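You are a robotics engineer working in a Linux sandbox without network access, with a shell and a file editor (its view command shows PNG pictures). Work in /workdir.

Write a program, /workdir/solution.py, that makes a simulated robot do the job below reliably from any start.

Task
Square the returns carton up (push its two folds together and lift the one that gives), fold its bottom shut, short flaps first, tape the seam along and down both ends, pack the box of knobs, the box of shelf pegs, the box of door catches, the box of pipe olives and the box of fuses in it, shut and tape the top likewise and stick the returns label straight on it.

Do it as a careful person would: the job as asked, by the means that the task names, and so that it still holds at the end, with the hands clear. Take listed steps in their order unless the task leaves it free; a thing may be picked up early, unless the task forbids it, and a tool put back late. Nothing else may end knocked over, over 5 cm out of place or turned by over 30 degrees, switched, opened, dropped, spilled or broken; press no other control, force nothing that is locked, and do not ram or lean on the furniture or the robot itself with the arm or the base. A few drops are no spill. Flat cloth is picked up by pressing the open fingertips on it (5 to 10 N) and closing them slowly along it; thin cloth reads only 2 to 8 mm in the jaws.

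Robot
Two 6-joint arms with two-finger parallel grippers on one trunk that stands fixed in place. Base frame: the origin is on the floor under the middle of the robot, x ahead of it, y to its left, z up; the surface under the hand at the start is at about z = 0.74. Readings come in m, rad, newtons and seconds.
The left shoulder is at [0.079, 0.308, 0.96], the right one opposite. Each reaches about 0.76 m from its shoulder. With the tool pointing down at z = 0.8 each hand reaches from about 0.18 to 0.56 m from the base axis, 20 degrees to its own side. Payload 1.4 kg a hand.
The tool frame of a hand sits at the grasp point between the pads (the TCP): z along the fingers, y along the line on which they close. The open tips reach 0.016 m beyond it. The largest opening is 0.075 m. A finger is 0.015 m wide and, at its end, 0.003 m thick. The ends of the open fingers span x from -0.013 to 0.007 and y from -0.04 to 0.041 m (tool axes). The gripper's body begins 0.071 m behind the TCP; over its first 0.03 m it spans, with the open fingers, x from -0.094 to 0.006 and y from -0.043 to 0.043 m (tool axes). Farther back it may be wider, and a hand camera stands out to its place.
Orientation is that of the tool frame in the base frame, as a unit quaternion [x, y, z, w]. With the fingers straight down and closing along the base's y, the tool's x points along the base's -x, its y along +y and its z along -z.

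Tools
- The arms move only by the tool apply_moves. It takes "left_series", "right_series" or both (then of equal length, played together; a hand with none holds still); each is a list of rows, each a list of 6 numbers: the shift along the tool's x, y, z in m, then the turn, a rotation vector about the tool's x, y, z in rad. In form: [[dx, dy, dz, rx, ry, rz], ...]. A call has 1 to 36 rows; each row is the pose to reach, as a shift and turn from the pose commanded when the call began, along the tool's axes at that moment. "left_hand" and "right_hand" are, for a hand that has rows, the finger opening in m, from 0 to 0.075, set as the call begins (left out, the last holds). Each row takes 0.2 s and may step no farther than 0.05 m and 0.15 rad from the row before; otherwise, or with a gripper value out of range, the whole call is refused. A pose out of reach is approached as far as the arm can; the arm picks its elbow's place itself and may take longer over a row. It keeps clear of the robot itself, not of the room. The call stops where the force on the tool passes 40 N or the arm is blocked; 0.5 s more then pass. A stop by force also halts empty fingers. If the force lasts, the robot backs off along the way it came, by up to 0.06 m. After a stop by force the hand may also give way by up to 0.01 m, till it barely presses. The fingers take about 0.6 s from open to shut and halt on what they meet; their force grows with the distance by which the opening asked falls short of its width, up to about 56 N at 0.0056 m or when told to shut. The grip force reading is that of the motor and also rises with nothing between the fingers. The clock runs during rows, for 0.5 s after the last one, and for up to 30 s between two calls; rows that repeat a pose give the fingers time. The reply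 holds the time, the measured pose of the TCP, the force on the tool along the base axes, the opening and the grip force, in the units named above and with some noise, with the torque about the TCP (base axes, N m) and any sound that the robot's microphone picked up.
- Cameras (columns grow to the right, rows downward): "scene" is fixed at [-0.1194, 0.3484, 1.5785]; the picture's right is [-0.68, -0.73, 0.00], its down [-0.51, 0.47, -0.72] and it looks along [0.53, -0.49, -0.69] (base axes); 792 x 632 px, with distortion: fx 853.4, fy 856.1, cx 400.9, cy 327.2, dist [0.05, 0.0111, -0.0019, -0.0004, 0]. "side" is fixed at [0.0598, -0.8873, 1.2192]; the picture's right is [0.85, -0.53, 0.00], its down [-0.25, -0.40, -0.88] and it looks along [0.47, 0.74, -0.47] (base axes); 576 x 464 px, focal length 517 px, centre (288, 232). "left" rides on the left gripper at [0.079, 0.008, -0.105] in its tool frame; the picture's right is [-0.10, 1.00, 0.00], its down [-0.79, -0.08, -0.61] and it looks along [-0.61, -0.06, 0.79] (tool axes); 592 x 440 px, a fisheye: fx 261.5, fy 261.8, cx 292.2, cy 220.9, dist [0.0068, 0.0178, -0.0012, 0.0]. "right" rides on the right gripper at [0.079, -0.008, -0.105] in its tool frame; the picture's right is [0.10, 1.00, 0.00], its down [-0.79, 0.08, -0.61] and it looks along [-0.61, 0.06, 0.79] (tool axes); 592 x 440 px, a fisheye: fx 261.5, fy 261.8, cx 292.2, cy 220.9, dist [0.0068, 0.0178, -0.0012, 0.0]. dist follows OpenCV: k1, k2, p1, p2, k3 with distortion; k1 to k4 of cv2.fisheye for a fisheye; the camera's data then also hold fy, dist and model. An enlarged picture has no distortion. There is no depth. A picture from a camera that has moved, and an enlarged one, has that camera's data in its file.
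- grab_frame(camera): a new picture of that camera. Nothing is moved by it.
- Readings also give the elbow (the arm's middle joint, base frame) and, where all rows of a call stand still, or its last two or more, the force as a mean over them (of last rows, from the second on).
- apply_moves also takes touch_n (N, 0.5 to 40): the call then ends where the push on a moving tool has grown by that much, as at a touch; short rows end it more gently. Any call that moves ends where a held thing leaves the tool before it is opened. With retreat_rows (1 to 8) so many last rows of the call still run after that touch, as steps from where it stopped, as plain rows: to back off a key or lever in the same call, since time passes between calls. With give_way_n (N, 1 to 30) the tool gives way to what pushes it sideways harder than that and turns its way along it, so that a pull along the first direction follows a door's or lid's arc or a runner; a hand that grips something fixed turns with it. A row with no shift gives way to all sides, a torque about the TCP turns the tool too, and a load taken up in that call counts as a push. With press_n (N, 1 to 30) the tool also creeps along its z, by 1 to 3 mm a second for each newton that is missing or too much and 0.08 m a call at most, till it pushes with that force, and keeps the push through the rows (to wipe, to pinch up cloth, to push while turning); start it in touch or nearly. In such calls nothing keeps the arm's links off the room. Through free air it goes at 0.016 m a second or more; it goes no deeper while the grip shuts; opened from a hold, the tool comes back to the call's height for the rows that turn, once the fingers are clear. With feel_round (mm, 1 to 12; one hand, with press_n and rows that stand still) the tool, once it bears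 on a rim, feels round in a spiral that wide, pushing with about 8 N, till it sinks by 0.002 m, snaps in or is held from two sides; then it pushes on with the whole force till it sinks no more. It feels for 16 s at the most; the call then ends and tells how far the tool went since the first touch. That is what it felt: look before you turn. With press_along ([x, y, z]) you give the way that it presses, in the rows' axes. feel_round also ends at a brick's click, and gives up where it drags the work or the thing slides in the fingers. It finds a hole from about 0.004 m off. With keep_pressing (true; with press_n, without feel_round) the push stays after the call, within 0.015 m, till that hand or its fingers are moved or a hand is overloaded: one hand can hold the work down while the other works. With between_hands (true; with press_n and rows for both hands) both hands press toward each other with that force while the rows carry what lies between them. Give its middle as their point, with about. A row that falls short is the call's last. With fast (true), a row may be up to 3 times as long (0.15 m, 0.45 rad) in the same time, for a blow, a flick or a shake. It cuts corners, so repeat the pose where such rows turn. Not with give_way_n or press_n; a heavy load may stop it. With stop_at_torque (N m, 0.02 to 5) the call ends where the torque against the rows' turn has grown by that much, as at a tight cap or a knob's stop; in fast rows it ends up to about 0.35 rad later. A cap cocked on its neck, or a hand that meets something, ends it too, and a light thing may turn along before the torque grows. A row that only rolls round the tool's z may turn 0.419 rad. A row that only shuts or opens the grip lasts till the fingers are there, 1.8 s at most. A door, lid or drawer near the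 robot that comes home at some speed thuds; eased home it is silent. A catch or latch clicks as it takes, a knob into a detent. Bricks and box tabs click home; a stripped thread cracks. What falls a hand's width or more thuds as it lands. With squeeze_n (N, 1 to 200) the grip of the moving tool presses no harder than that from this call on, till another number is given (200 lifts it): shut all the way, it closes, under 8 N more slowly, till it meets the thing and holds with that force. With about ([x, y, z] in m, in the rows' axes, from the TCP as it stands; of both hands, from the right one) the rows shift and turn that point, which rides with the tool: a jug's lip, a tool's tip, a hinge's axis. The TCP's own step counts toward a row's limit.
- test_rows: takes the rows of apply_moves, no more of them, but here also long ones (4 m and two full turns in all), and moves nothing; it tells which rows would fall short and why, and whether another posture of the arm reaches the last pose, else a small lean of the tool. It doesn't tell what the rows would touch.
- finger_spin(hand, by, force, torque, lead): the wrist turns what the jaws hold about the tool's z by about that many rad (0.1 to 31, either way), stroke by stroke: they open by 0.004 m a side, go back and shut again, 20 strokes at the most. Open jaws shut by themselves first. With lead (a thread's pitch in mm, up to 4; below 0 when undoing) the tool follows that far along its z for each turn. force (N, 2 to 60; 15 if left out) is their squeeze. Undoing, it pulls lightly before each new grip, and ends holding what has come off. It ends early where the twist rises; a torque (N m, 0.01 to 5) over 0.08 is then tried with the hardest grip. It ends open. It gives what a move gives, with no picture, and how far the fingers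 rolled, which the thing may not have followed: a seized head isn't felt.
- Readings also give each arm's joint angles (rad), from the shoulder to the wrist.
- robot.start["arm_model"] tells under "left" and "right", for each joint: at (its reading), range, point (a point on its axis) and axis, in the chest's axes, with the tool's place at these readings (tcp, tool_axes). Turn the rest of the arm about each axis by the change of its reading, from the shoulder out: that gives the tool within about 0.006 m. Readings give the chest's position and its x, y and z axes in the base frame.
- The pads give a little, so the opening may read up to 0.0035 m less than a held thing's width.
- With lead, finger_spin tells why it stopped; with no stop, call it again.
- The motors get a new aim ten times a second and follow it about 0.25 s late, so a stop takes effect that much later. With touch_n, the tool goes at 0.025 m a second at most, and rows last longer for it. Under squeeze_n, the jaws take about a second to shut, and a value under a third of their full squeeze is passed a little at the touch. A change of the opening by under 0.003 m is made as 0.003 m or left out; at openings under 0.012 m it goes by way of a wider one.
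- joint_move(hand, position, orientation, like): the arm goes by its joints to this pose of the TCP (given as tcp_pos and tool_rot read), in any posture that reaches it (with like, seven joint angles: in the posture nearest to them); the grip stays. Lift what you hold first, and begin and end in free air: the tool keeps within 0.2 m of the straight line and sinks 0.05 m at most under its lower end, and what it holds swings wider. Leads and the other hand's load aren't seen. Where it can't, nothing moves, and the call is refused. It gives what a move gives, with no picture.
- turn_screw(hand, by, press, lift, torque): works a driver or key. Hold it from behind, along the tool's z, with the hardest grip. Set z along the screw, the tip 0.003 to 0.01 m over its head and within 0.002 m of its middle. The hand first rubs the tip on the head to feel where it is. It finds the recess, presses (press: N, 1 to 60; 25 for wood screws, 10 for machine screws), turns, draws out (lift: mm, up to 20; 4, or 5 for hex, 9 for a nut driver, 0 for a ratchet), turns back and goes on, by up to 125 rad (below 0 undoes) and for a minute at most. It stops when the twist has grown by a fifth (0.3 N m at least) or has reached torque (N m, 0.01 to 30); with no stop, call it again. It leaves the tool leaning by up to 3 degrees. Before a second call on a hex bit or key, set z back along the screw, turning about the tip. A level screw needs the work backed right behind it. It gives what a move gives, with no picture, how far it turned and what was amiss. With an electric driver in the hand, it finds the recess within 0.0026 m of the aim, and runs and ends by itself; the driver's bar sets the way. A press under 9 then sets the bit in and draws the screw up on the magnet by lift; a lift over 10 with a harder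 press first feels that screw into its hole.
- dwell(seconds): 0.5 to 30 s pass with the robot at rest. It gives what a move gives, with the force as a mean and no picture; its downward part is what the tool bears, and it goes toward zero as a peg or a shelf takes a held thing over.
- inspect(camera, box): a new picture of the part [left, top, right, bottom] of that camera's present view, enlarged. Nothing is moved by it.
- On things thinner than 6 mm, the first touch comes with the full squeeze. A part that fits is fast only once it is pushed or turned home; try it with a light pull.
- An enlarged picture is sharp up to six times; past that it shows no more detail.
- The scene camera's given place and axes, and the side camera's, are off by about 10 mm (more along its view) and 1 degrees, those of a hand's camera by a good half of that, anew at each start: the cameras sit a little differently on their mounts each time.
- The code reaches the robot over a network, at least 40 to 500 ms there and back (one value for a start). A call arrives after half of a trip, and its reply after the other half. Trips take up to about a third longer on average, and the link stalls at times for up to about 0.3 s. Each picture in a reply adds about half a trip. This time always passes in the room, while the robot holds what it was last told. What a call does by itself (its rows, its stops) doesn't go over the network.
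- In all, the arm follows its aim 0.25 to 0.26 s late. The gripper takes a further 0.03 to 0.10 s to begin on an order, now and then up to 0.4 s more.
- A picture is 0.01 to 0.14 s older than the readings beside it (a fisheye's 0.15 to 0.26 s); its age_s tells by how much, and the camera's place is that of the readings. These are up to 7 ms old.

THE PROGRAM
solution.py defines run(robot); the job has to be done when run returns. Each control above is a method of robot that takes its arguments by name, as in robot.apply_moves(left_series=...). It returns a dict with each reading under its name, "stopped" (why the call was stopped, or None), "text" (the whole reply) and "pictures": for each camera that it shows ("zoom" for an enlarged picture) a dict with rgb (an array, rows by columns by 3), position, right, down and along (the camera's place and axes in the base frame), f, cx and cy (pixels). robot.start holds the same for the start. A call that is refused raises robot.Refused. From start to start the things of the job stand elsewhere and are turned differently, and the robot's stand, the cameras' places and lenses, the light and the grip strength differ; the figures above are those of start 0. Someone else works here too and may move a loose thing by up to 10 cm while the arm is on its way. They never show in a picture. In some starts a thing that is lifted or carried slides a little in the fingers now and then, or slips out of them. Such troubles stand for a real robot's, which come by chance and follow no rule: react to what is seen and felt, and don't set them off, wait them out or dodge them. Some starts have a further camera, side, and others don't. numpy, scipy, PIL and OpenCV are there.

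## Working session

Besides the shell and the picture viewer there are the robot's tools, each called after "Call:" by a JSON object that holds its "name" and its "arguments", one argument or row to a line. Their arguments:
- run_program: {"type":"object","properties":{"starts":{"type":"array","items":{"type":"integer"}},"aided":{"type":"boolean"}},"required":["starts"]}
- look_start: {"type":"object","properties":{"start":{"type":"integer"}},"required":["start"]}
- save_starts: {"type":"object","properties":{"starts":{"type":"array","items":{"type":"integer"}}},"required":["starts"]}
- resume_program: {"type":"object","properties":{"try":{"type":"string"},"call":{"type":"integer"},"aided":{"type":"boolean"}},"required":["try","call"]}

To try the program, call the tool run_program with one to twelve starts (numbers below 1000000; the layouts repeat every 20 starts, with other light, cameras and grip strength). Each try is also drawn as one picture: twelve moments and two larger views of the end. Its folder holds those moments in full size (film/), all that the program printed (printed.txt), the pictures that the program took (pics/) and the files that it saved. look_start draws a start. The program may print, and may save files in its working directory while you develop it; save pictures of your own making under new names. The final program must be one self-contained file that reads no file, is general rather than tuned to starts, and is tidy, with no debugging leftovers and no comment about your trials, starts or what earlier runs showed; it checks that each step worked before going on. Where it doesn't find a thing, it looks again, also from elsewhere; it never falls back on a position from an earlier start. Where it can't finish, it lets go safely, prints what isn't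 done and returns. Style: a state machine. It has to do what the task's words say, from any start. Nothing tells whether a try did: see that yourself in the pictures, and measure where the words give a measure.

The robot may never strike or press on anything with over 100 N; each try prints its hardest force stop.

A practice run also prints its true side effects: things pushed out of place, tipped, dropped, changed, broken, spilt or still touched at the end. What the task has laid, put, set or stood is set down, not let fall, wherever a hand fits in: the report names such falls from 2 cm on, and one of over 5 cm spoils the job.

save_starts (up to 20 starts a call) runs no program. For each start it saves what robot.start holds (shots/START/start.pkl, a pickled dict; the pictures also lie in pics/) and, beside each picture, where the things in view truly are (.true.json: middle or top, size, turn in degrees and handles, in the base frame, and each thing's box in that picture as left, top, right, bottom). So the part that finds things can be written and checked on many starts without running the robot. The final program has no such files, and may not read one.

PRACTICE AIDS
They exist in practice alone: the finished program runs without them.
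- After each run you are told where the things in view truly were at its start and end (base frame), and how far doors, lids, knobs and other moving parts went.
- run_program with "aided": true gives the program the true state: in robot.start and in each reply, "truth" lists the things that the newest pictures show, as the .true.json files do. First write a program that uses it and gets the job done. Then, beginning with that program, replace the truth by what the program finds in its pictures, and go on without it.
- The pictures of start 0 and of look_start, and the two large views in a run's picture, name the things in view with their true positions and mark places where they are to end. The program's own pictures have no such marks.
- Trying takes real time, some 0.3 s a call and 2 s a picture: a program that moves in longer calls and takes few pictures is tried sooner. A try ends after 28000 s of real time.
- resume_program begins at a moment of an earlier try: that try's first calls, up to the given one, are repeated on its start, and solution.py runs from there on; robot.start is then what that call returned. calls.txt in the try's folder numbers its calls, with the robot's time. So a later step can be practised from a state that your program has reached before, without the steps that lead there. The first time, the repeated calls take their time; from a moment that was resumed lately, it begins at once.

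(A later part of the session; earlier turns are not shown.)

```bash
cd /workdir && cat src/g_bench.py src/f_eyes.py
```

```text
# ----------------------------------------------------------------------------
# What all steps share: looking, making way, picking up and putting down.
# ----------------------------------------------------------------------------
SURE = 0.66


class Moved(Trouble):
    """A thing is not where it was when the step was planned."""


def best(score, why, least=0.0):
    """The index of the best of some choices, if that is good enough."""
    k = int(np.argmax(score))
    note(f"  plan {why}: {score[k]:.4f} ({int((score > least).sum())} of {len(score)})")  # DEV
    if score[k] < least:
        raise Trouble(f"the arms can't {why}")
    return k


def hovering(T, by=0.06):
    """A tool drawn off its work, half up and half back."""
    return shifted(T, times(by, unit(Z - axis(T, 2))))


def over(T, by):
    """The same, but in the plane of the jaws."""
    up = Z - times(axis(T, 1) @ Z, axis(T, 1))
    return shifted(T, times(by, unit(up - axis(T, 2))))


def gazes(target, distances):
    """Tool poses from which a hand's camera has a point in plain sight, beside the fingers."""
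    azimuth, height, roll, far = choices(rad(np.arange(0, 360, 20)), rad([28, 42, 56, 70, 84]),
                                         rad(np.arange(0, 360, 30)), distances)
    ray = aimed(azimuth, math.pi / 2 - height, roll)
    return pose(target - times(far, ray[..., 2]), ray @ rot(X, rad(-22))) @ inv(HAND_CAMERA)


def downward(Q, poses):
    """The worth of looking from above."""
    return 3 * along(poses @ HAND_CAMERA, rot(X, rad(22))[:, 2]) @ -Z


class Bench(Motion):
    """The robot at its bench, and what it knows of the things there."""

    def __init__(self, robot):
        super().__init__(robot)
        self.things = {}
        self.holding = {}
        self.taken_from = {}

    @property
    def carton(self):
        return self.eyes.carton

    def whim(self, shape):
        """A little chance for the scores of some choices, so that a step that failed is tried another way."""
        tries = self.tries[self.state]
        return 0.002 * min(tries, 3) * np.random.default_rng(tries).random(shape)

    def enter(self, name, thing):
        """Notes where a thing lies."""
        self.things[name] = thing
        self.room[name] = thing.bounds()

    def screens(self, *but):
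        """What may hide a thing from a camera."""
        return self.blocks((*FIXTURES, "card", "unseen", *but))

    def swept(self, hand, poses, width=0.0):
        """The balls of an arm in all of some poses."""
        middles, radii = self.arms[hand].balls(self.arms[hand].linkage.inverse(poses.reshape(-1, 4, 4))[0], width)
        return middles.reshape(-1, 3), np.tile(radii, len(middles))

    def vantage(self, hand, target, other, distances=(0.3, 0.38, 0.46), worth=None, solid=()):
        """A pose near the present one from which to look at a point, clear of the other arm's balls.
        Where there is none, the hand's parking pose."""
        arm = self.arms[hand]
        poses = gazes(target, distances)
        room = self.rate(hand, poses, arm.width, solid=solid, held=arm.held, other=other)
        poses, room = poses[room > 0.01, 0], room[room > 0.01]
        if not len(poses):
            return PARKED[hand]
        Q = arm.linkage.inverse(poses)[0]
        score = 60 * np.minimum(room, 0.03) - 0.5 * joint_distance(Q, arm.joints) + 0.8 * axis(poses, 2) @ -Z
        score += 3 * np.minimum(SIDE[hand] * (origin(poses)[:, 1] - target[1]), 0.2)
        return poses[np.argmax(score + (worth(Q, poses) if worth else 0))]

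    def approach(self, hand, poses, width=None, margin=0.025, sweep=()):
        """Takes a hand to the first of some poses. Before that, the other arm gets out of the way of all
        of them, and of the blocks that the work will sweep through."""
        arm, idle, poses = self.arms[hand], self.arms[OTHER[hand]], poses.reshape(-1, 4, 4)
        widest, sweep = max(arm.width, width or 0), [(T, half + 0.02) for T, half in sweep]
        way = self.way(hand, poses[0], widest, None, margin / 2)
        middles, radii = self.swept(hand, poses if way is None else chained(arm.linkage.forward(way[::-3]), poses), widest)
        if gaps_of(idle.balls(), [*self.blocks(FIXTURES), *sweep], other=(middles, radii + 0.015)) < 0.01:
            aside = self.vantage(idle.hand, origin(self.carton.T), (middles, radii + 0.02), solid=sweep)
            blocked = self.ways({idle.hand: aside}, {idle.hand: idle.width}, margin) is None
            self.travel(PARKED if blocked else {idle.hand: aside})
        self.travel({hand: poses[0]}, None if width is None else {hand: width}, margin)

    def face(self, hand, points, normal, least):
        """Takes a hand's camera to where it sees some points of a surface, near enough to its normal (a cosine)."""
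        def worth(Q, poses):
            eyes = origin(poses @ HAND_CAMERA)
            return 10 * (np.minimum(unit(eyes - middle) @ normal, least) - screened(eyes[:, None], points, self.carton.blocks()).mean(1))

        middle = points.mean(0)
        self.travel({hand: self.vantage(hand, middle, self.arms[OTHER[hand]].balls(), (0.22, 0.28, 0.36), worth)})

    def stand_back(self, hands=HANDS):
        """Takes hands to where they see the carton."""
        def worth(Q, poses):
            """The arm is not to hide the carton from the scene camera."""
            middles, radii = self.arms[hand].balls(Q)
            return -2.5 * behind(origin(self.eyes.fixed["scene"].T), points, middles, radii).mean(-1)

        target, points, goals = origin(self.carton.T), corners(self.carton.blocks()[1::3] + self.carton.blocks()[::3]), {}
        for hand in hands:
            other = OTHER[hand]
            balls = self.swept(other, goals[other], OPEN) if other in goals else self.arms[other].balls()
            goals[hand] = self.vantage(hand, target, balls, worth=worth)
        self.travel(goals)

    def views(self, P, hands=HANDS):
        """New views of some points, from the fixed cameras and from the hands that face them."""
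        views = [self.eyes.take(name, P) for name in self.eyes.fixed]
        for arm in map(self.arms.get, hands):
            rays = unit(at(inv(arm.linkage.camera(arm.joints)), P))
            if np.mean((rays[:, 2] > 0.55) & (rays[:, 1] < 0.3)) > 0.15:
                views.append(self.eyes.take(arm.hand))
        return views

    def shapes(self):
        """The shapes that the carton may have come to."""
        return [self.carton]

    def watch(self, hands=HANDS):
        """Looks at the carton. Where it isn't as expected, searches for it, also in other shapes."""
        views, others = self.views(corners(self.carton.blocks()), hands), self.screens("carton")
        fit = self.eyes.fit(views, others)
        self.show("watch", views, fit)  # DEV
        if fit.share < 0.68:
            views = [self.eyes.take(name) for name in self.eyes.fixed] + [view for view in views if view.camera in HANDS]
            fit = self.seek(views, others, self.shapes(), fit)
        fit = self.unfold(views, others, fit)
        if fit.share < 0.5 or fit.count < 40:
            raise Trouble("the carton isn't seen")
        self.eyes.believe(fit)
        for view, T in zip(views, fit.cameras):
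            view.T = T
        self.views_seen = views

    def seek(self, views, others, shapes, fit):
        """The best fit of the carton in any of some shapes, anywhere near."""
        loose = carton_doubt(0.01, 0.06, 0.1, dict.fromkeys(range(4), 0.15), height=0.003)
        known = self.eyes.carton, self.eyes.cov.copy()
        for shape, reach, turn in [(shape, 0.14, 36) for shape in shapes] + [(shapes[0], 0.2, 88)]:
            if turn > 36 and fit.share > 0.6:
                break
            for guess in search(views[-3:], shape, reach, rad(np.arange(-turn, turn + 1, 4)), 3):
                self.eyes.expect(guess, loose)
                trial = self.eyes.fit(views, others, starts=(16, 4))
                if trial.evidence > fit.evidence + 10:
                    fit, known = trial, (guess, self.eyes.cov.copy())
            if fit.share > 0.85:
                break
        self.eyes.carton, self.eyes.cov = known
        self.show("seek", views, fit)  # DEV
        return fit

    def unfold(self, views, others, fit):
        """A better fit, where one of the upper flaps stands otherwise than it was thought to."""
        met, carton = np.concatenate(fit.met), fit.thing
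        for side in range(4):
            own = met[fit.part == 3 * side + 1]
            if len(own) < 6 or np.mean(own > 0.3) > 0.45:
                continue
            angles = rad(np.arange(-20, 116, 4))
            scores = [sum(evidence(Outline(view, carton.folded([side], angle), others).met(1.5)) for view in views)
                      for angle in angles]
            carton = carton.folded([side], angles[int(np.argmax(scores))])
        if max(abs(angle - fit.thing.flaps[key]) for key, angle in carton.flaps.items()) < rad(6):
            return fit
        known = self.eyes.carton, self.eyes.cov.copy()
        self.eyes.expect(carton, carton_doubt(0.004, 0.03, 0.03, dict.fromkeys(range(4), 0.06), height=0.002))
        trial = self.eyes.fit(views, others, starts=(8, 1))
        self.show("unfold", views, trial)  # DEV
        if trial.evidence > fit.evidence + 5:
            return trial
        self.eyes.carton, self.eyes.cov = known
        return fit

    def confirm_carton(self, hands=HANDS):
        """Looks at the carton once more before touching it."""
        before = self.carton.T
        self.eyes.loosen(carton_doubt(0.003, 0.015, 0.005))
        self.watch(hands)
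        distance, angle = gap(before, self.carton.T)
        if distance > 0.02 or angle > 0.15:
            raise Moved("the carton has moved")

    def find(self, name):
        """Searches the table for a thing, from one place after another."""
        thing, hunch = self.things[name], None
        middle = at(thing.T, thing.heart)
        self.room.pop(name, None)
        for reach, offset in ((0.15, None), (0.2, NOWHERE), (0.7, 0.15 * Y), (0.7, -0.15 * Y), (0.7, 0.1 * X)):
            if offset is not None:
                target = at(hunch.T, hunch.heart) if hunch else middle + offset
                hand = "left" if target[1] > -0.1 else "right"
                self.travel({hand: self.vantage(hand, target, self.arms[OTHER[hand]].balls(), (0.24, 0.3, 0.38), downward)})
            views = [self.eyes.take(camera) for camera in (*self.eyes.fixed, *HANDS)]
            spans = [np.clip(middle[i] + vec(-reach, reach), *limits) for i, limits in enumerate(self.table)]
            found, merit = self.eyes.locate(thing.postures(), views, *spans, self.screens())
            self.show("find " + name, views, self.eyes.last)  # DEV
            if merit > SURE or found and hunch and gap(found.T, hunch.T)[0] < 0.02:
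                return self.enter(name, found)
            hunch = found
        self.room[name] = thing.bounds()
        raise Trouble(f"the {name} can't be found")

    def confirm(self, name, hand):
        """Looks at a thing from close by, before it is touched or after it has been put down."""
        thing = self.things[name]
        views = self.views(corners(thing.bounds()), [hand])
        fit = self.eyes.refine(thing, views, doubt(0.005, 0.1), self.screens(name), starts=(30, 4, 1))
        self.show("confirm " + name, views, fit)  # DEV
        if fit.merit > 0.58:
            self.enter(name, fit.thing.placed(level(fit.thing.T, origin(thing.T)[2])))
        else:
            self.find(name)
        distance, angle = gap(thing.T, self.things[name].T)
        return distance < 0.02 and angle < 0.3

    def grasp(self, hand, name, grip, opening, skew=0.0):
        """Grips a thing with the tool at a pose in the thing's frame; a skewed grip turns it into line."""
        def place():
            return self.things[name].T @ pose(R=rot(Z, skew)) @ grip

        self.approach(hand, chained(over(place(), 0.07), place()), opening)
        arm = self.arms[hand]
        if not self.confirm(name, hand) or arm.linkage.inverse(over(place(), vec(0.04, 0)))[1].min() < 0:
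            raise Moved(f"the {name} isn't where it was thought to be")
        thing = self.things[name]
        self.taken_from.setdefault(name, thing.T)
        self.move({hand: over(place(), 0.04)})
        self.settle(hand)
        self.move({hand: place()}, speed=0.07)
        self.settle(hand)
        if norm(self.off_course(hand)) > 0.008:
            self.move({hand: over(place(), 0.05)})
            raise Trouble(f"the {hand} hand doesn't get down round the {name}")
        self.grip({hand: 0}, squeeze_n=thing.squeeze)
        across, size = np.abs(axis(grip, 1)), 2 * thing.bounds()[0][1]
        if not size[np.argmax(across)] - 0.008 < arm.width < across @ size + 0.008:
            raise Trouble(f"the {hand} hand has missed the {name}")
        balls = thing.balls()
        arm.take(thing.weight, at(inv(grip), thing.middle), np.column_stack([at(inv(grip), balls[:, :3]), balls[:, 3]]))
        self.holding[hand] = name, grip, arm.width
        del self.room[name]

    def pick(self, hand, name, grip, opening, skew=0.0):
        self.grasp(hand, name, grip, opening, skew)
        self.move({hand: over(self.arms[hand].goal, 0.05)})
        self.check_hold(hand)

    def check_hold(self, hand):
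        name, _, width = self.holding[hand]
        if self.arms[hand].width < width - 0.008:
            raise Slipped(f"the {name} has left the {hand} hand")

    def release(self, hand, place, opening):
        """Opens the hand where the thing that it holds has come to rest."""
        name = self.holding.pop(hand)[0]
        self.arms[hand].let_go()
        self.grip({hand: opening})
        self.enter(name, self.things[name].placed(place))

    def put(self, hand, place, opening):
        """Carries what a hand holds to a place on the table and leaves it there."""
        T = place @ self.holding[hand][1]
        self.approach(hand, chained(over(T, 0.05), T), margin=0.018)
        self.check_hold(hand)
        self.move({hand: chained(raised(T, 0.02), raised(T, 0.008))})
        self.leave(hand, place, opening)

    def leave(self, hand, place, opening):
        name, grip, _ = self.holding[hand]
        self.move({hand: raised(place @ grip, -0.003)}, speed=0.04)
        self.release(hand, place, opening)
        self.move({hand: over(place @ grip, vec(0.03, 0.07))}, speed=0.15, hold=1)
        self.confirm(name, hand)

    def free_places(self, thing, places, margin, but=(), also=()):
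        """At which of some places a thing stands on the table, with a margin to everything else."""
        P = at(places[:, None], spread(thing.placed(pose()).bounds()))
        foot = P[:, -25:]
        on = np.all([(foot[..., i] > low + 0.005) & (foot[..., i] < high - 0.005) for i, (low, high) in enumerate(self.table)], (0, 2))
        on[on] = off_blocks(P[on], [*self.blocks((*FIXTURES, *but)), *also]).min(1) > margin
        return on


# ----------------------------------------------------------------------------
# Knowing where things are. One Kalman filter holds the errors of both arms and of the fixed cameras,
# and the carton, which is what they are measured by.
# ----------------------------------------------------------------------------
SPAN = {"left": slice(0, 19), "right": slice(19, 38), "scene": slice(38, 44), "side": slice(44, 50)}
CARTON = slice(50, 65)
ARM_USUAL = np.append(np.zeros(17), (0.08, 0.15))
ARM_DOUBT = np.concatenate([[0.025, 0.025, 0.012], [0.015] * 2, rad([1, 1, 1, 4, 2, 4]), [0.006] * 3, [0.01] * 3, [0.035, 0.06]])
CAMERA_DOUBT = vec(0.012, 0.012, 0.012, 0.015, 0.015, 0.015)
HAND_PLAY = vec(0.0015, 0.0015, 0.0015, 0.004, 0.004, 0.004)


def arm_covariance(hand):
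    """An arm's errors turn its tool by some degrees, but where it works they shift it by only some millimetres."""
    Q = AS_READ[hand].inverse(pose((0.36, 0.3 * SIDE[hand], 0.88), aimed(0, 0)))[0]
    H = columns(*(origin(Linkage(hand, 1e-5 * e).forward(Q) - AS_READ[hand].forward(Q)) / 1e-5 for e in np.eye(19)))
    cov = np.diag(ARM_DOUBT ** 2)
    return cov - cov @ H.T @ np.linalg.solve(H @ cov @ H.T + 0.005 ** 2 * np.eye(3), H @ cov)


def doubt(shift, turn, height=0.001, tilt=0.004):
    """How far off a pose may be."""
    return vec(shift, shift, height, tilt, tilt, turn)


def carton_doubt(shift, turn, shear=0.02, flaps=None, **more):
    """How far off the carton may be; flaps tells it for some of those at its upper end."""
    return np.concatenate([doubt(shift, turn, **more), [shear], [(flaps or {}).get(side, 0.03) for side in range(4)], [0.02] * 4])


def nudge_between(A, B):
    return np.concatenate([origin(B) - origin(A), rotvec(B[..., :3, :3] @ np.swapaxes(A[..., :3, :3], -1, -2))], -1)


def ground(x_range, y_range, z, step):
    """A level grid of points."""
    xs, ys = (np.arange(low, high + 1e-6, step) for low, high in (x_range, y_range))
    return vec(xs[:, None], ys, z)


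def mosaic(views, P, colour, blocks=()):
    """How much of a colour the views see at each of some points, and how many views see it."""
    total, count = np.zeros((2, *P.shape[:-1]))
    for view in views:
        tones, seen = view.sample(P, blocks)
        total, count = total + colour(tones) * seen, count + seen
    return total / (count + 0.2), count


class Eyes:
    def __init__(self, motion):
        self.motion, self.arms = motion, motion.arms
        self.errors = np.concatenate([ARM_USUAL, ARM_USUAL, np.zeros(12)])
        self.correct_arms()
        self.cov = block_diag(*map(arm_covariance, HANDS), *[np.diag(CAMERA_DOUBT ** 2)] * 2, np.zeros((15, 15)))
        self.carton, self.casts = None, {}
        pictures = motion.robot.start["pictures"]
        self.fixed = {name: self.view(pictures[name], name) for name in ("scene", "side") if name in pictures}
        if self.fixed.get("side") and getattr(motion.robot, "no_side", False): del self.fixed["side"]  # DEV

    def take(self, camera, P=None):
        """A new view; with some points, an enlarged one that holds them."""
        if P is None:
            reply = self.motion.robot.grab_frame(camera=camera)
        else:
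            whole = self.aligned(self.fixed[camera])
            uv = whole.project(P)
            middle = np.clip((uv.min(0) + uv.max(0)) / 2, 0, whole.size)
            half = whole.size * np.clip((np.ptp(uv, axis=0) / whole.size).max() / 2 + 0.06, 0.1, 0.5)
            middle = np.clip(middle, half, whole.size - half)
            reply = self.motion.robot.inspect(camera=camera, box=[int(v) for v in (*middle - half, *middle + half)])
        self.truth = {t["name"]: t for t in reply.get("truth", [])}  # DEV
        return self.view(next(iter(reply["pictures"].values())), camera)

    def view(self, picture, camera):
        view = View(picture, camera)
        view.tone -= self.casts.get(camera, 0)
        view.cast = self.casts.get(camera, 0)  # DEV
        view.arms = {hand: (arm.joints, arm.width, arm.held) for hand, arm in self.arms.items()}
        if camera in HANDS:
            view.mounted = inv(self.arms[camera].reported) @ view.given
        view.call = self.motion.calls()  # DEV
        return self.aligned(view)

    def balance(self, views):
        """Takes each camera's colour cast, as the flat carton shows it, out of these views and all later ones."""
        P = raised(level(self.carton.T, TABLE), 0.011) @ pose(ground((-0.18, 0.18), (-0.11, 0.11), 0, 0.01))
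        for camera in {view.camera for view in views}:
            own = [view for view in views if view.camera == camera]
            tones = np.vstack([tones[seen] for tones, seen in (view.sample(origin(P)) for view in own)])
            self.casts[camera] = (np.median(tones, 0) - KRAFT_TONE) * (0, 1, 1) if len(tones) > 100 else NOWHERE
            for view in own:
                view.tone -= self.casts[camera]
                view.cast = self.casts[camera]  # DEV

    @staticmethod
    def camera(view, errors):
        if view.camera in HANDS:
            return Linkage(view.camera, errors).camera(view.arms[view.camera][0], view.mounted)
        return nudged(view.given, errors)

    def aligned(self, view):
        """The view with its camera, and the robot in it, where they are now thought to have been."""
        view.T = self.camera(view, self.errors[SPAN[view.camera]])
        balls = {hand: np.column_stack(self.arms[hand].linkage.balls(*state)) for hand, state in view.arms.items()}
        view.screen = np.vstack([np.delete(b, CAMERA, 0) if hand == view.camera else b for hand, b in balls.items()])
        return view

    def expect(self, carton, sigma):
        """Says where the carton should be now, and how far off that may be."""
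        self.carton = carton
        self.cov[CARTON], self.cov[:, CARTON] = 0, 0
        self.cov[CARTON, CARTON] = np.diag(sigma ** 2)
        self.motion.room["carton"] = carton.blocks()

    def loosen(self, sigma):
        self.cov[CARTON, CARTON] += np.diag(sigma ** 2)

    def fit(self, views, others=(), **options):
        """The carton fitted to some views, without yet being believed."""
        M = np.zeros((6 * len(views) + 15, len(self.cov)))
        M[-15:, CARTON] = np.eye(15)
        play = np.zeros(len(M))
        for i, view in enumerate(map(self.aligned, views)):
            errors = self.errors[SPAN[view.camera]]
            moved = np.array([self.camera(view, errors + 1e-5 * e) for e in np.eye(len(errors))])
            M[6 * i:6 * i + 6, SPAN[view.camera]] = nudge_between(view.T, moved).T / 1e-5
            play[6 * i:6 * i + 6] = HAND_PLAY * (1 if view.camera in HANDS else 0.15)
        cov = M @ self.cov @ M.T + np.diag(play ** 2 + 1e-11)
        fit = Fit(views, self.carton, cov, others, **options)
        fit.M, fit.cov = M, cov
        return fit

    def believe(self, fit):
        spread = self.cov @ fit.M.T
        self.errors = self.errors + (spread @ np.linalg.solve(fit.cov, fit.change))[:CARTON.start]
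        told = np.linalg.solve(np.eye(len(fit.cov)) + fit.information @ fit.cov, fit.information)
        self.cov -= spread @ (told + told.T) @ spread.T / 2
        self.carton = fit.thing
        self.motion.room["carton"] = self.carton.blocks()
        self.correct_arms()

    def correct_arms(self):
        for hand, arm in self.arms.items():
            arm.linkage = Linkage(hand, self.errors[SPAN[hand]])

    def pin(self):
        """Lets the carton's present place and heading define the frame that everything is counted in."""
        known = CARTON.start + np.array([0, 1, 5])
        self.cov -= self.cov[:, known] @ np.linalg.solve(self.cov[np.ix_(known, known)], self.cov[known])

    def gains(self, hand, Q):
        """How much a look from each of some postures would tell of an arm's errors."""
        errors = self.errors[SPAN[hand]]
        moved = np.array([Linkage(hand, errors + 1e-5 * e).camera(Q) for e in np.eye(len(errors))])
        M = np.moveaxis(nudge_between(Linkage(hand, errors).camera(Q), moved) / 1e-5 / (2 * HAND_PLAY), 0, -1)
        return np.linalg.slogdet(np.eye(6) + M @ self.cov[SPAN[hand], SPAN[hand]] @ np.swapaxes(M, 1, 2))[1]

    def refine(self, thing, views, sigma, others=(), **options):
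        """A thing other than the carton, fitted to the views that show it best."""
        P = corners(thing.blocks())
        worth = np.array([view.sample(P, others)[1].mean() ** 3 * math.sqrt(view.f[0]) / norm(origin(view.T) - P.mean(0))
                          for view in views])
        views = [views[i] for i in np.argsort(-worth)[:3] if worth[i] >= 0.4 * worth.max()]
        play = [HAND_PLAY * (0.4 if view.camera in HANDS else 1) for view in views]
        return Fit(views, thing, np.diag(np.concatenate([*play, sigma]) ** 2), others, **options)

    def candidates(self, thing, views, x_range, y_range, others):
        """Fits of a thing where its colour shows within some bounds, at its height and turned any way."""
        step, z = 0.005, origin(thing.T)[2]
        P = ground(x_range, y_range, z, step)
        shown = mosaic(views, P, thing.colour, others)[0]
        blobs = ndimage.gaussian_filter(shown, 0.018 / step) - ndimage.gaussian_filter(shown, 0.06 / step)
        peaks = np.flatnonzero((blobs == ndimage.maximum_filter(blobs, 13)) & (blobs > max(0.01, 0.3 * blobs.max())))
        centred = thing.placed(pose(-thing.heart))
        body = np.concatenate([at(T, np.hstack(choices(*[np.linspace(-0.9, 0.9, 6)] * 2, [0])) * half)
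                               for T, half in centred.blocks()[:2]])
        line = np.arange(-8, 9) * step
        dx, dy, yaw = choices(line, line, np.arange(0, thing.period, rad(10)))
        cells = np.moveaxis(at(lying(dx, dy, 0, yaw), body)[..., :2] / step + 50, -1, 0)
        fits = []
        for x, y, _ in P.reshape(-1, 3)[peaks[np.argsort(-blobs.flat[peaks])[:3]]]:
            patch = np.array([ground((x - 0.25, x + 0.25), (y - 0.25, y + 0.25), z + k * thing.size[2], step) for k in (-0.4, 0.4)])
            cover = ndimage.map_coordinates(mosaic(views, patch, thing.surface, others)[0].mean(0), cells, order=1).mean(1)
            for _ in range(4):
                k = int(np.argmax(cover))
                guess = thing.placed(lying(x + dx[k, 0], y + dy[k, 0], z, yaw[k, 0]) @ centred.T)
                fits.append(self.refine(guess, views, doubt(0.006, 0.12), others, starts=(16, 4)))
                cover[((np.hypot(dx - dx[k], dy - dy[k]) < 0.016) & (np.abs(wrap(yaw - yaw[k], thing.period)) < 0.4))[:, 0]] = 0
            if max(fit.merit for fit in fits) > 0.7:
                break
        return fits

    def locate(self, postures, views, x_range, y_range, others):
        """A thing found in one of its postures, or None, and how sure that is."""
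        best, merit = None, 0.46
        for thing in postures:
            fits = self.candidates(thing, views, x_range, y_range, others)
            if fits:
                guess = max(fits, key=lambda fit: (fit.merit - 0.3) * math.sqrt(fit.count)).thing
                fit = max((self.refine(guess.placed(guess.T @ pose(guess.heart, rot(Z, turn)) @ pose(-guess.heart)), views,
                                       doubt(0.004, 0.1), others, starts=(16, 1)) for turn in (0, -0.35, 0.35)),
                          key=lambda fit: fit.merit)
                if fit.merit > merit + 0.04:
                    best, merit = thing.placed(level(fit.thing.T, origin(thing.T)[2])), fit.merit
                    self.last = fit  # DEV
            if merit > 0.88:
                break
        if not best: self.last = None  # DEV
        return best, merit
```

```bash
cd /workdir && cat src/i_boxes.py src/m_job.py
```

```text
# ----------------------------------------------------------------------------
# The small boxes: out of the way first, into the carton later.
# ----------------------------------------------------------------------------
ANY_LEAN, UPRIGHT = rad([0, 15, 28, 37, 44, 50, 55]), rad([0, 6, 12])
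BITE = 0.018

# Three boxes go side by side and two on top of them, all in the middle of the carton, where the short
# flaps don't reach. For each: its place across the carton, the box under it, and the hand's lean off the wall.
STOWAGE = {"knobs": (0.051, None, rad(12)), "shelf pegs": (-0.003, None, 0.0), "door catches": (-0.054, None, rad(-13)),
           "pipe olives": (0.044, "knobs", rad(7)), "fuses": (-0.046, "door catches", rad(-8))}


def box_grips(box, leans, lengthwise=False, skews=(0,), stretch=(0,)):
    """Tool poses in a box's frame, the skews that they are taken with, and the opening for them.
    A stretched grip takes the box nearer to its top and to the end that faces the hand."""
    yaw, lean, roll, skew, stretch = choices(vec(0, math.pi) + lengthwise * SHUT, leans, (0, math.pi), skews, stretch)
    keep = (((lean > 0) | (roll == 0)) & ((lean > 0.7) | (stretch == 0)))[:, 0]
    half = box.size[int(lengthwise)] / 2
    back = np.interp(stretch, (0, 1, 2), (0, half - 0.012, half + 0.003))
    p = times(box.size[2] / 2 - BITE + 0.006 * np.minimum(stretch, 1) + TIP[2] * np.cos(lean), Z) - times(back, heading(yaw))
    return pose(p, aimed(yaw, lean, roll))[keep], skew[keep], min(OPEN, box.size[1 - lengthwise] + 0.026)


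def lean_of(T):
    return np.arccos(np.clip(-T[..., 2, 2], -1, 1))


class Boxing(Surveying):
    def rate_grips(self, hand, name, poses, opening, but=(), solid=()):
        """How well a hand can come down on a box in each of some poses."""
        return self.rate(hand, chained(hovering(poses, 0.06), poses), opening, ("table", name, *but), solid,
                         touched=self.room["table"])

    def ways_to_pick(self, hand, name, leans, plain=False):
        """The best few ways for a hand to take a box, as (score, grip, opening, skew)."""
        box, ways = self.things[name], []
        for lengthwise in (False, True)[:1 if plain or box.size[0] > 0.066 else 2]:
            grips, skews, opening = box_grips(box, leans, lengthwise, rad([0, -12, 12] + [-24, 24] * (not lengthwise)),
                                              np.linspace(0, 2, 5))
            room = self.rate_grips(hand, name, box.T @ pose(R=rot(Z, skews)) @ grips, opening)
            cost = lean_of(grips) + 3 * np.abs(skews) + 3 * lengthwise + 60 * norm(origin(grips)[..., :2])
            score = np.minimum(room, 0.012) - 0.003 * cost[:, 0] + self.whim(len(room))
            ways += [(score[k], grips[k, 0], opening, skews[k, 0]) for k in np.flatnonzero(room > 0.001)]
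        return sorted(ways, key=lambda way: -way[0])

    def reach_of(self, hand, name, places, leans, **room):
        """How well a hand could take a box from each of some places."""
        grips, _, opening = box_grips(self.things[name], leans)
        poses = (places[:, None, None] @ grips).reshape(-1, 1, 4, 4)
        return self.rate_grips(hand, name, poses, opening, **room).reshape(len(places), len(grips)).max(1)

    def spots(self, name, margin, but, also=()):
        """Free places on the table for a box."""
        box, ((front, _), (right, left)) = self.things[name], self.table
        x, y, yaw = choices(np.arange(front + 0.03, 0.7, 0.02), np.arange(max(right, -0.6), left, 0.02), rad(np.arange(0, 180, 30)))
        places = lying(x, y, origin(box.T)[2], yaw)[:, 0]
        gun = [(T, half + 0.04) for T, half in self.room[GUN]]
        places = places[self.free_places(box, places, margin, but, [*also, *gun])]
        return np.random.default_rng(0).permutation(places)[:900]

    def ranks(self, name, places, **room):
        """For a box at each of some places: 3 if the right hand can take it upright, 2 if it can by leaning,
        1 if only the left hand can, else 0."""
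        ranks = np.zeros(len(places))
        for rank, hand, leans in ((3, "right", UPRIGHT[:2]), (2, "right", ANY_LEAN[1:]), (1, "left", ANY_LEAN)):
            left = np.flatnonzero(ranks == 0)
            ranks[left[self.reach_of(hand, name, places[left], leans, **room) > 0.004]] = rank
        return ranks

    def plan_shuttle(self, name, places, worth):
        """The best way to take a box to one of some places with one hand, as (score, hand, way, place)."""
        places, worth = places[worth > 0], worth[worth > 0] - 0.01 * gap(places[worth > 0], self.things[name].T)[0]
        places, worth = np.concatenate([places, places @ pose(R=rot(Z, math.pi))]), np.tile(worth, 2)
        plans = [(-1, None, None, None)]
        for hand in HANDS * bool(len(places)):
            for way in self.ways_to_pick(hand, name, ANY_LEAN)[:8]:
                room = self.rate_grips(hand, name, (places @ way[1])[:, None], way[2])
                score = np.where(room > 0.003, way[0] + np.minimum(room, 0.015) + worth + 0.1, -1)
                plans.append((score.max(), hand, way, places[np.argmax(score)]))
        return max(plans, key=lambda plan: plan[0])

    def shuttle(self, name, plan):
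        _, hand, (_, grip, opening, skew), place = plan
        note(f"  shuttle {name} by {hand} lean {deg(lean_of(grip)):.0f} skew {deg(skew):.0f} to", origin(place).round(3), deg(yaw_of(axis(place, 0))).round())  # DEV
        self.pick(hand, name, grip, opening, skew)
        self.put(hand, place, opening)

    def loose_boxes(self):
        return [name for name in BOXES if name in self.room]

    def make_room(self, zone, opened, but=()):
        """Moves the boxes out of some blocks, to where they can be taken while the open carton stands as given."""
        def in_the_way(name):
            later = self.ranks(name, self.things[name].T[None], but=["carton", *BOXES], solid=opened.blocks())
            return off_blocks(spread(self.room[name]), zone).min() < 0.004 or not later[0]

        for _ in range(2 * len(BOXES)):
            waiting = [name for name in self.loose_boxes() if name not in but and in_the_way(name)]
            if not waiting:
                return
            for margin, name in [(margin, name) for margin in (0.028, 0.016) for name in waiting]:
                places = self.spots(name, margin, [name], zone)
                ranks = self.ranks(name, places, but=["carton"], solid=opened.blocks())
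                plan = self.plan_shuttle(name, places, 0.01 * ranks)
                if plan[0] > 0:
                    self.shuttle(name, plan)
                    break
            else:
                zone = zone + [block(self.things[name].T, 0.28, 0.28, 0.2) for name in waiting]
        raise Trouble(f"there is no way to move the {waiting[0]} aside")

    def slot(self, name):
        """Where a box is to lie, in the carton's frame."""
        across, under, _ = STOWAGE[name]
        floor = BOARD / 2 - HINGE[0] + (self.things[under].size[2] if under else 0)
        return pose((0, across, floor + self.things[name].size[2] / 2))

    def load(self):
        """The blocks of the boxes that are in the carton."""
        return [block(self.carton.T @ T, *self.things[name].size) for name, T in self.packed.items()]

    def lowering(self, name, grip):
        """Rows of tool poses from over the flaps down to a box's place, and how awkward each row is."""
        across, _, lean = STOWAGE[name]
        size, slot = self.things[name].size, self.slot(name)
        half, pitch, outward = choices((0, math.pi), rad(np.linspace(-12, 12, 7)), rad([0, 8, 15]))
        sink = vec(0, 0.27, 0.55, 0.8, 1)
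        lift = (size[1] * abs(math.sin(lean)) + size[0] * np.abs(np.sin(pitch))) / 2
        top = HINGE[1] + FLAP + size[2] / 2 + 0.022
        p = vec(0, np.interp(sink, (0, 0.55, 1), (0.3, 0.6, 1)) * across, top + sink * (origin(slot)[2] + lift - top))
        leans = lean * np.interp(sink, (0, 0.55, 1), (0, 0.45, 1)) + outward * np.interp(sink, (0, 0.55), (1, 0))
        return self.carton.T @ pose(p, rot(X, leans) @ rot(Y, pitch) @ rot(Z, half)) @ grip, (np.abs(pitch) + 0.2 * outward)[:, 0]

    def plan_packing(self, name, ways):
        """The best of some ways to take a box such that the right hand can set it in the carton, or None."""
        plans = []
        for way in ways[:16]:
            poses, awkward = self.lowering(name, way[1])
            room = self.rate("right", poses, self.things[name].size[1], gripped=self.carton.blocks(), but=["carton"])
            score = np.where(room > -0.008, way[0] + np.minimum(room, 0.005) - 0.03 * awkward + 0.1, -1)
            plans.append((score.max(), way, int(np.argmax(score)), room[np.argmax(score)]))
        plan = max(plans, key=lambda plan: plan[0], default=(-1,))
        note("  packing", name, round(plan[0], 4), plan[2:])  # DEV
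        return plan[1:3] if plan[0] > 0 else None

    def relay(self, name):
        """Brings a box to where the right hand can take it upright, or at least take it at all."""
        places = self.spots(name, 0.025, [name], [(T, half + 0.02) for T, half in self.room["carton"]])
        ranks = self.ranks(name, places)
        near = norm(origin(places) - SHOULDER["right"])
        within_reach = bool(self.ways_to_pick("right", name, ANY_LEAN))
        plan = self.plan_shuttle(name, places, (ranks > 1 + within_reach) * (0.03 * ranks - 0.05 * np.abs(near - 0.46)))
        if plan[0] > 0:
            self.shuttle(name, plan)
        else:
            self.make_room([block(self.things[name].T, 0.28, 0.28, 0.2)], self.carton, [name])

    def pack(self, name):
        """Sets one box in its place in the carton."""
        for relays in range(4):
            plan = self.plan_packing(name, self.ways_to_pick("right", name, UPRIGHT, plain=True))
            if plan is not None:
                break
            if relays == 3:
                raise Trouble(f"the right hand can't pack the {name}")
            self.relay(name)
        (_, grip, opening, skew), k = plan
        self.pick("right", name, grip, opening, skew)
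        self.approach("right", self.lowering(name, grip)[0][k], margin=0.018)
        self.confirm_carton()
        self.check_hold("right")
        poses, width = self.lowering(name, grip)[0][k], self.things[name].size[1]
        self.move({"right": chained(poses[:-1], between(poses[-2], poses[-1], 0.6))})
        self.settle("right")
        self.move({"right": raised(poses[-1], -0.003)}, speed=0.04, hold=1)
        short = origin(self.arms["right"].now)[2] - origin(poses[-1])[2]
        note(f"  {name} short by {short:.4f}")  # DEV
        if short > 0.016:
            self.move({"right": poses[::-1]})
            raise Trouble(f"the {name} has met something in the carton")
        self.release("right", self.carton.T @ self.slot(name), width + 0.007)
        del self.room[name]
        self.packed[name] = self.slot(name)
        self.move({"right": chained(backed(poses[-1], 0.025), poses[-3::-1])})
        self.check_packed(name)

    def look_inside(self, box):
        """A view of the place in the carton where a box should lie, and what may hide it there."""
        self.face("right", corners(box.blocks())[1::2], Z, 0.97)
        return [self.eyes.take("right")], [*self.carton.blocks(), *self.load()]

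    def check_packed(self, name):
        """Sees how a box has come to lie in the carton."""
        box = self.things[name].placed(self.carton.T @ self.packed.pop(name))
        views, hiding = self.look_inside(box)
        fit = self.eyes.refine(box, views, doubt(0.005, 0.08, 0.003, 0.03), hiding, starts=(16, 1))
        self.show(f"packed {name}", views, fit)  # DEV
        self.packed[name] = inv(self.carton.T) @ (fit.thing.T if fit.share > 0.4 else box.T)
        if fit.share < 0.15:
            self.find(name)

    def find(self, name):
        """A box that isn't on the table, and was last over the carton, has gone into it."""
        x, y, _ = at(inv(self.carton.T), origin(self.things[name].T))
        try:
            super().find(name)
            self.packed.pop(name, None)
        except Trouble:
            if name not in BOXES or self.state is not State.PACK or max(abs(x) - LENGTH / 2, abs(y) - WIDTH / 2) > 0.03:
                raise
            del self.room[name]
            self.packed.setdefault(name, self.slot(name))


# ----------------------------------------------------------------------------
# The job.
# ----------------------------------------------------------------------------
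class State(enum.IntEnum):
    (SURVEY, CLEAR, SQUARE, STAND, BOTTOM_SHORT, BOTTOM_LONG, BOTTOM_TAPE, TURN, PACK,
     TOP_SHORT, TOP_LONG, TOP_TAPE, STOW, PEEL, LAY, PRESS, DONE) = range(17)


AIMS = ("find the things", "make room for the carton", "square the carton up", "stand it on end",
        "fold the bottom's short flaps", "fold the bottom's long flaps", "tape the bottom", "turn the carton over",
        "pack the boxes", "fold the top's short flaps", "fold the top's long flaps", "tape the top",
        "put the tape gun back", "peel the label off", "lay it on the carton", "press it on")
TRIES = 5


class Job(Labelling):
    """Each state's step returns the state to go to, or None for the next one. A step that meets trouble is
    backed out of and tried again from what is seen then."""

    def __init__(self, robot):
        super().__init__(robot)
        self.state = State.SURVEY
        self.tries = dict.fromkeys(State, 0)
        self.packed = {}
        self.label_is, self.label_plan = "fed", None

    @property
    def site(self):
        return self.top_site if self.state >= State.TURN else self.bottom_site

    def steps(self):
        return {State.SURVEY: self.survey, State.CLEAR: self.clear, State.SQUARE: self.square, State.STAND: self.stand,
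                State.BOTTOM_SHORT: self.fold_short, State.BOTTOM_LONG: self.fold_long, State.BOTTOM_TAPE: self.seal,
                State.TURN: self.turn, State.PACK: self.pack_next,
                State.TOP_SHORT: self.fold_short, State.TOP_LONG: self.fold_long, State.TOP_TAPE: self.seal,
                State.STOW: self.stow_gun, State.PEEL: self.peel_label, State.LAY: self.lay_label, State.PRESS: self.press_label}

    def run(self):
        while self.state is not State.DONE:
            if self.checkpoint(): return  # DEV
            try:
                self.state = self.steps()[self.state]() or State(self.state + 1)
            except (Trouble, self.robot.Refused) as trouble:
                print(f"While trying to {AIMS[self.state]}: {trouble}.")
                note("!!! TROUBLE", self.state.name, trouble)  # DEV
                self.tries[self.state] += 1
                self.recover()
                if self.tries[self.state] >= TRIES:
                    return print("Not done:", "; ".join(AIMS[self.state:]) + ".")
                self.state = self.fall_back()
        self.checkpoint()  # DEV
        print("The carton is packed, taped and labelled.")

    def fall_back(self):
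        """The state that suits the carton as it is seen after some trouble."""
        if self.state in (State.SQUARE, State.STAND) and self.carton.corner < rad(45):
            return State.CLEAR
        if self.state in (State.STAND, State.BOTTOM_SHORT, State.BOTTOM_LONG):
            return max(self.state, State.BOTTOM_SHORT) if self.on_end() else State.STAND
        if self.state >= State.PEEL:
            return {"fed": State.PEEL, "held": State.LAY, "laid": State.PRESS}[self.label_is]
        return self.state

    def clear(self):
        self.bottom_site, self.top_site = self.choose_site(BOTTOM_SITES, 0.16), self.choose_site(TOP_SITES, 0.1)
        self.make_room(self.keep_out(), open_carton(self.top_site))

    def seal(self):
        self.tape()
        if not self.check_tape():
            if self.tries[self.state] < 2:
                raise Trouble("the tape has gaps")
            print("The tape may still have gaps.")

    def turn(self):
        if self.least(LONG) > 70:
            self.eyes.expect(self.carton.folded(range(4), SHUT).upended(), carton_doubt(0.003, 0.015))
        if not self.on_end():
            self.turn_over()
        if not self.on_end():
            raise Trouble("the carton isn't upright")

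    def pack_next(self):
        waiting = [name for name in BOXES if name not in self.packed]
        if waiting:
            self.centre()
            self.pack(waiting[0])
            return State.PACK

    def recover(self):
        """Takes the load off both hands, sets down what they hold, stands back and looks."""
        for step in (self.ease_off, self.set_down, self.look_again):
            try:
                step()
            except (Trouble, self.robot.Refused) as trouble:
                note("!!! in recovery", step.__name__, trouble)  # DEV
                print(f"While backing off: {trouble}.")

    def ease_off(self):
        self.move({hand: arm.now for hand, arm in self.arms.items()})
        empty = [hand for hand in HANDS if hand not in self.holding and not (hand == "left" and self.label_is == "held")]
        self.grip({hand: max(self.arms[hand].width, 0.03) for hand in empty if self.arms[hand].width > 0.0009} or {"left": self.arms["left"].width})
        for hand, arm in self.arms.items():
            if gaps_of(arm.balls(), self.blocks()) < 0.02:
                ways = chained(backed(arm.now, 0.05), hovering(arm.now, 0.06), raised(arm.now, 0.06))[:, None]
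                self.move({hand: ways[np.argmax(self.rate(hand, ways, arm.width, held=arm.held))]})

    def set_down(self):
        for hand, (name, grip, width) in list(self.holding.items()):
            if self.arms[hand].width < width - 0.008:
                del self.holding[hand]
                self.arms[hand].let_go()
                self.things[name] = self.things[name].placed(level(self.arms[hand].now @ inv(grip), origin(self.things[name].T)[2]))
                self.find(name)
            else:
                self.put(hand, self.things[name].T, min(OPEN, width + 0.024))

    def look_again(self):
        if self.state is not State.SURVEY:
            self.eyes.loosen(carton_doubt(0.008, 0.06, 0.04, dict.fromkeys(range(4), 0.1)))
            self.stand_back()
            self.watch()


def run(robot):
    Job(robot).run()
```

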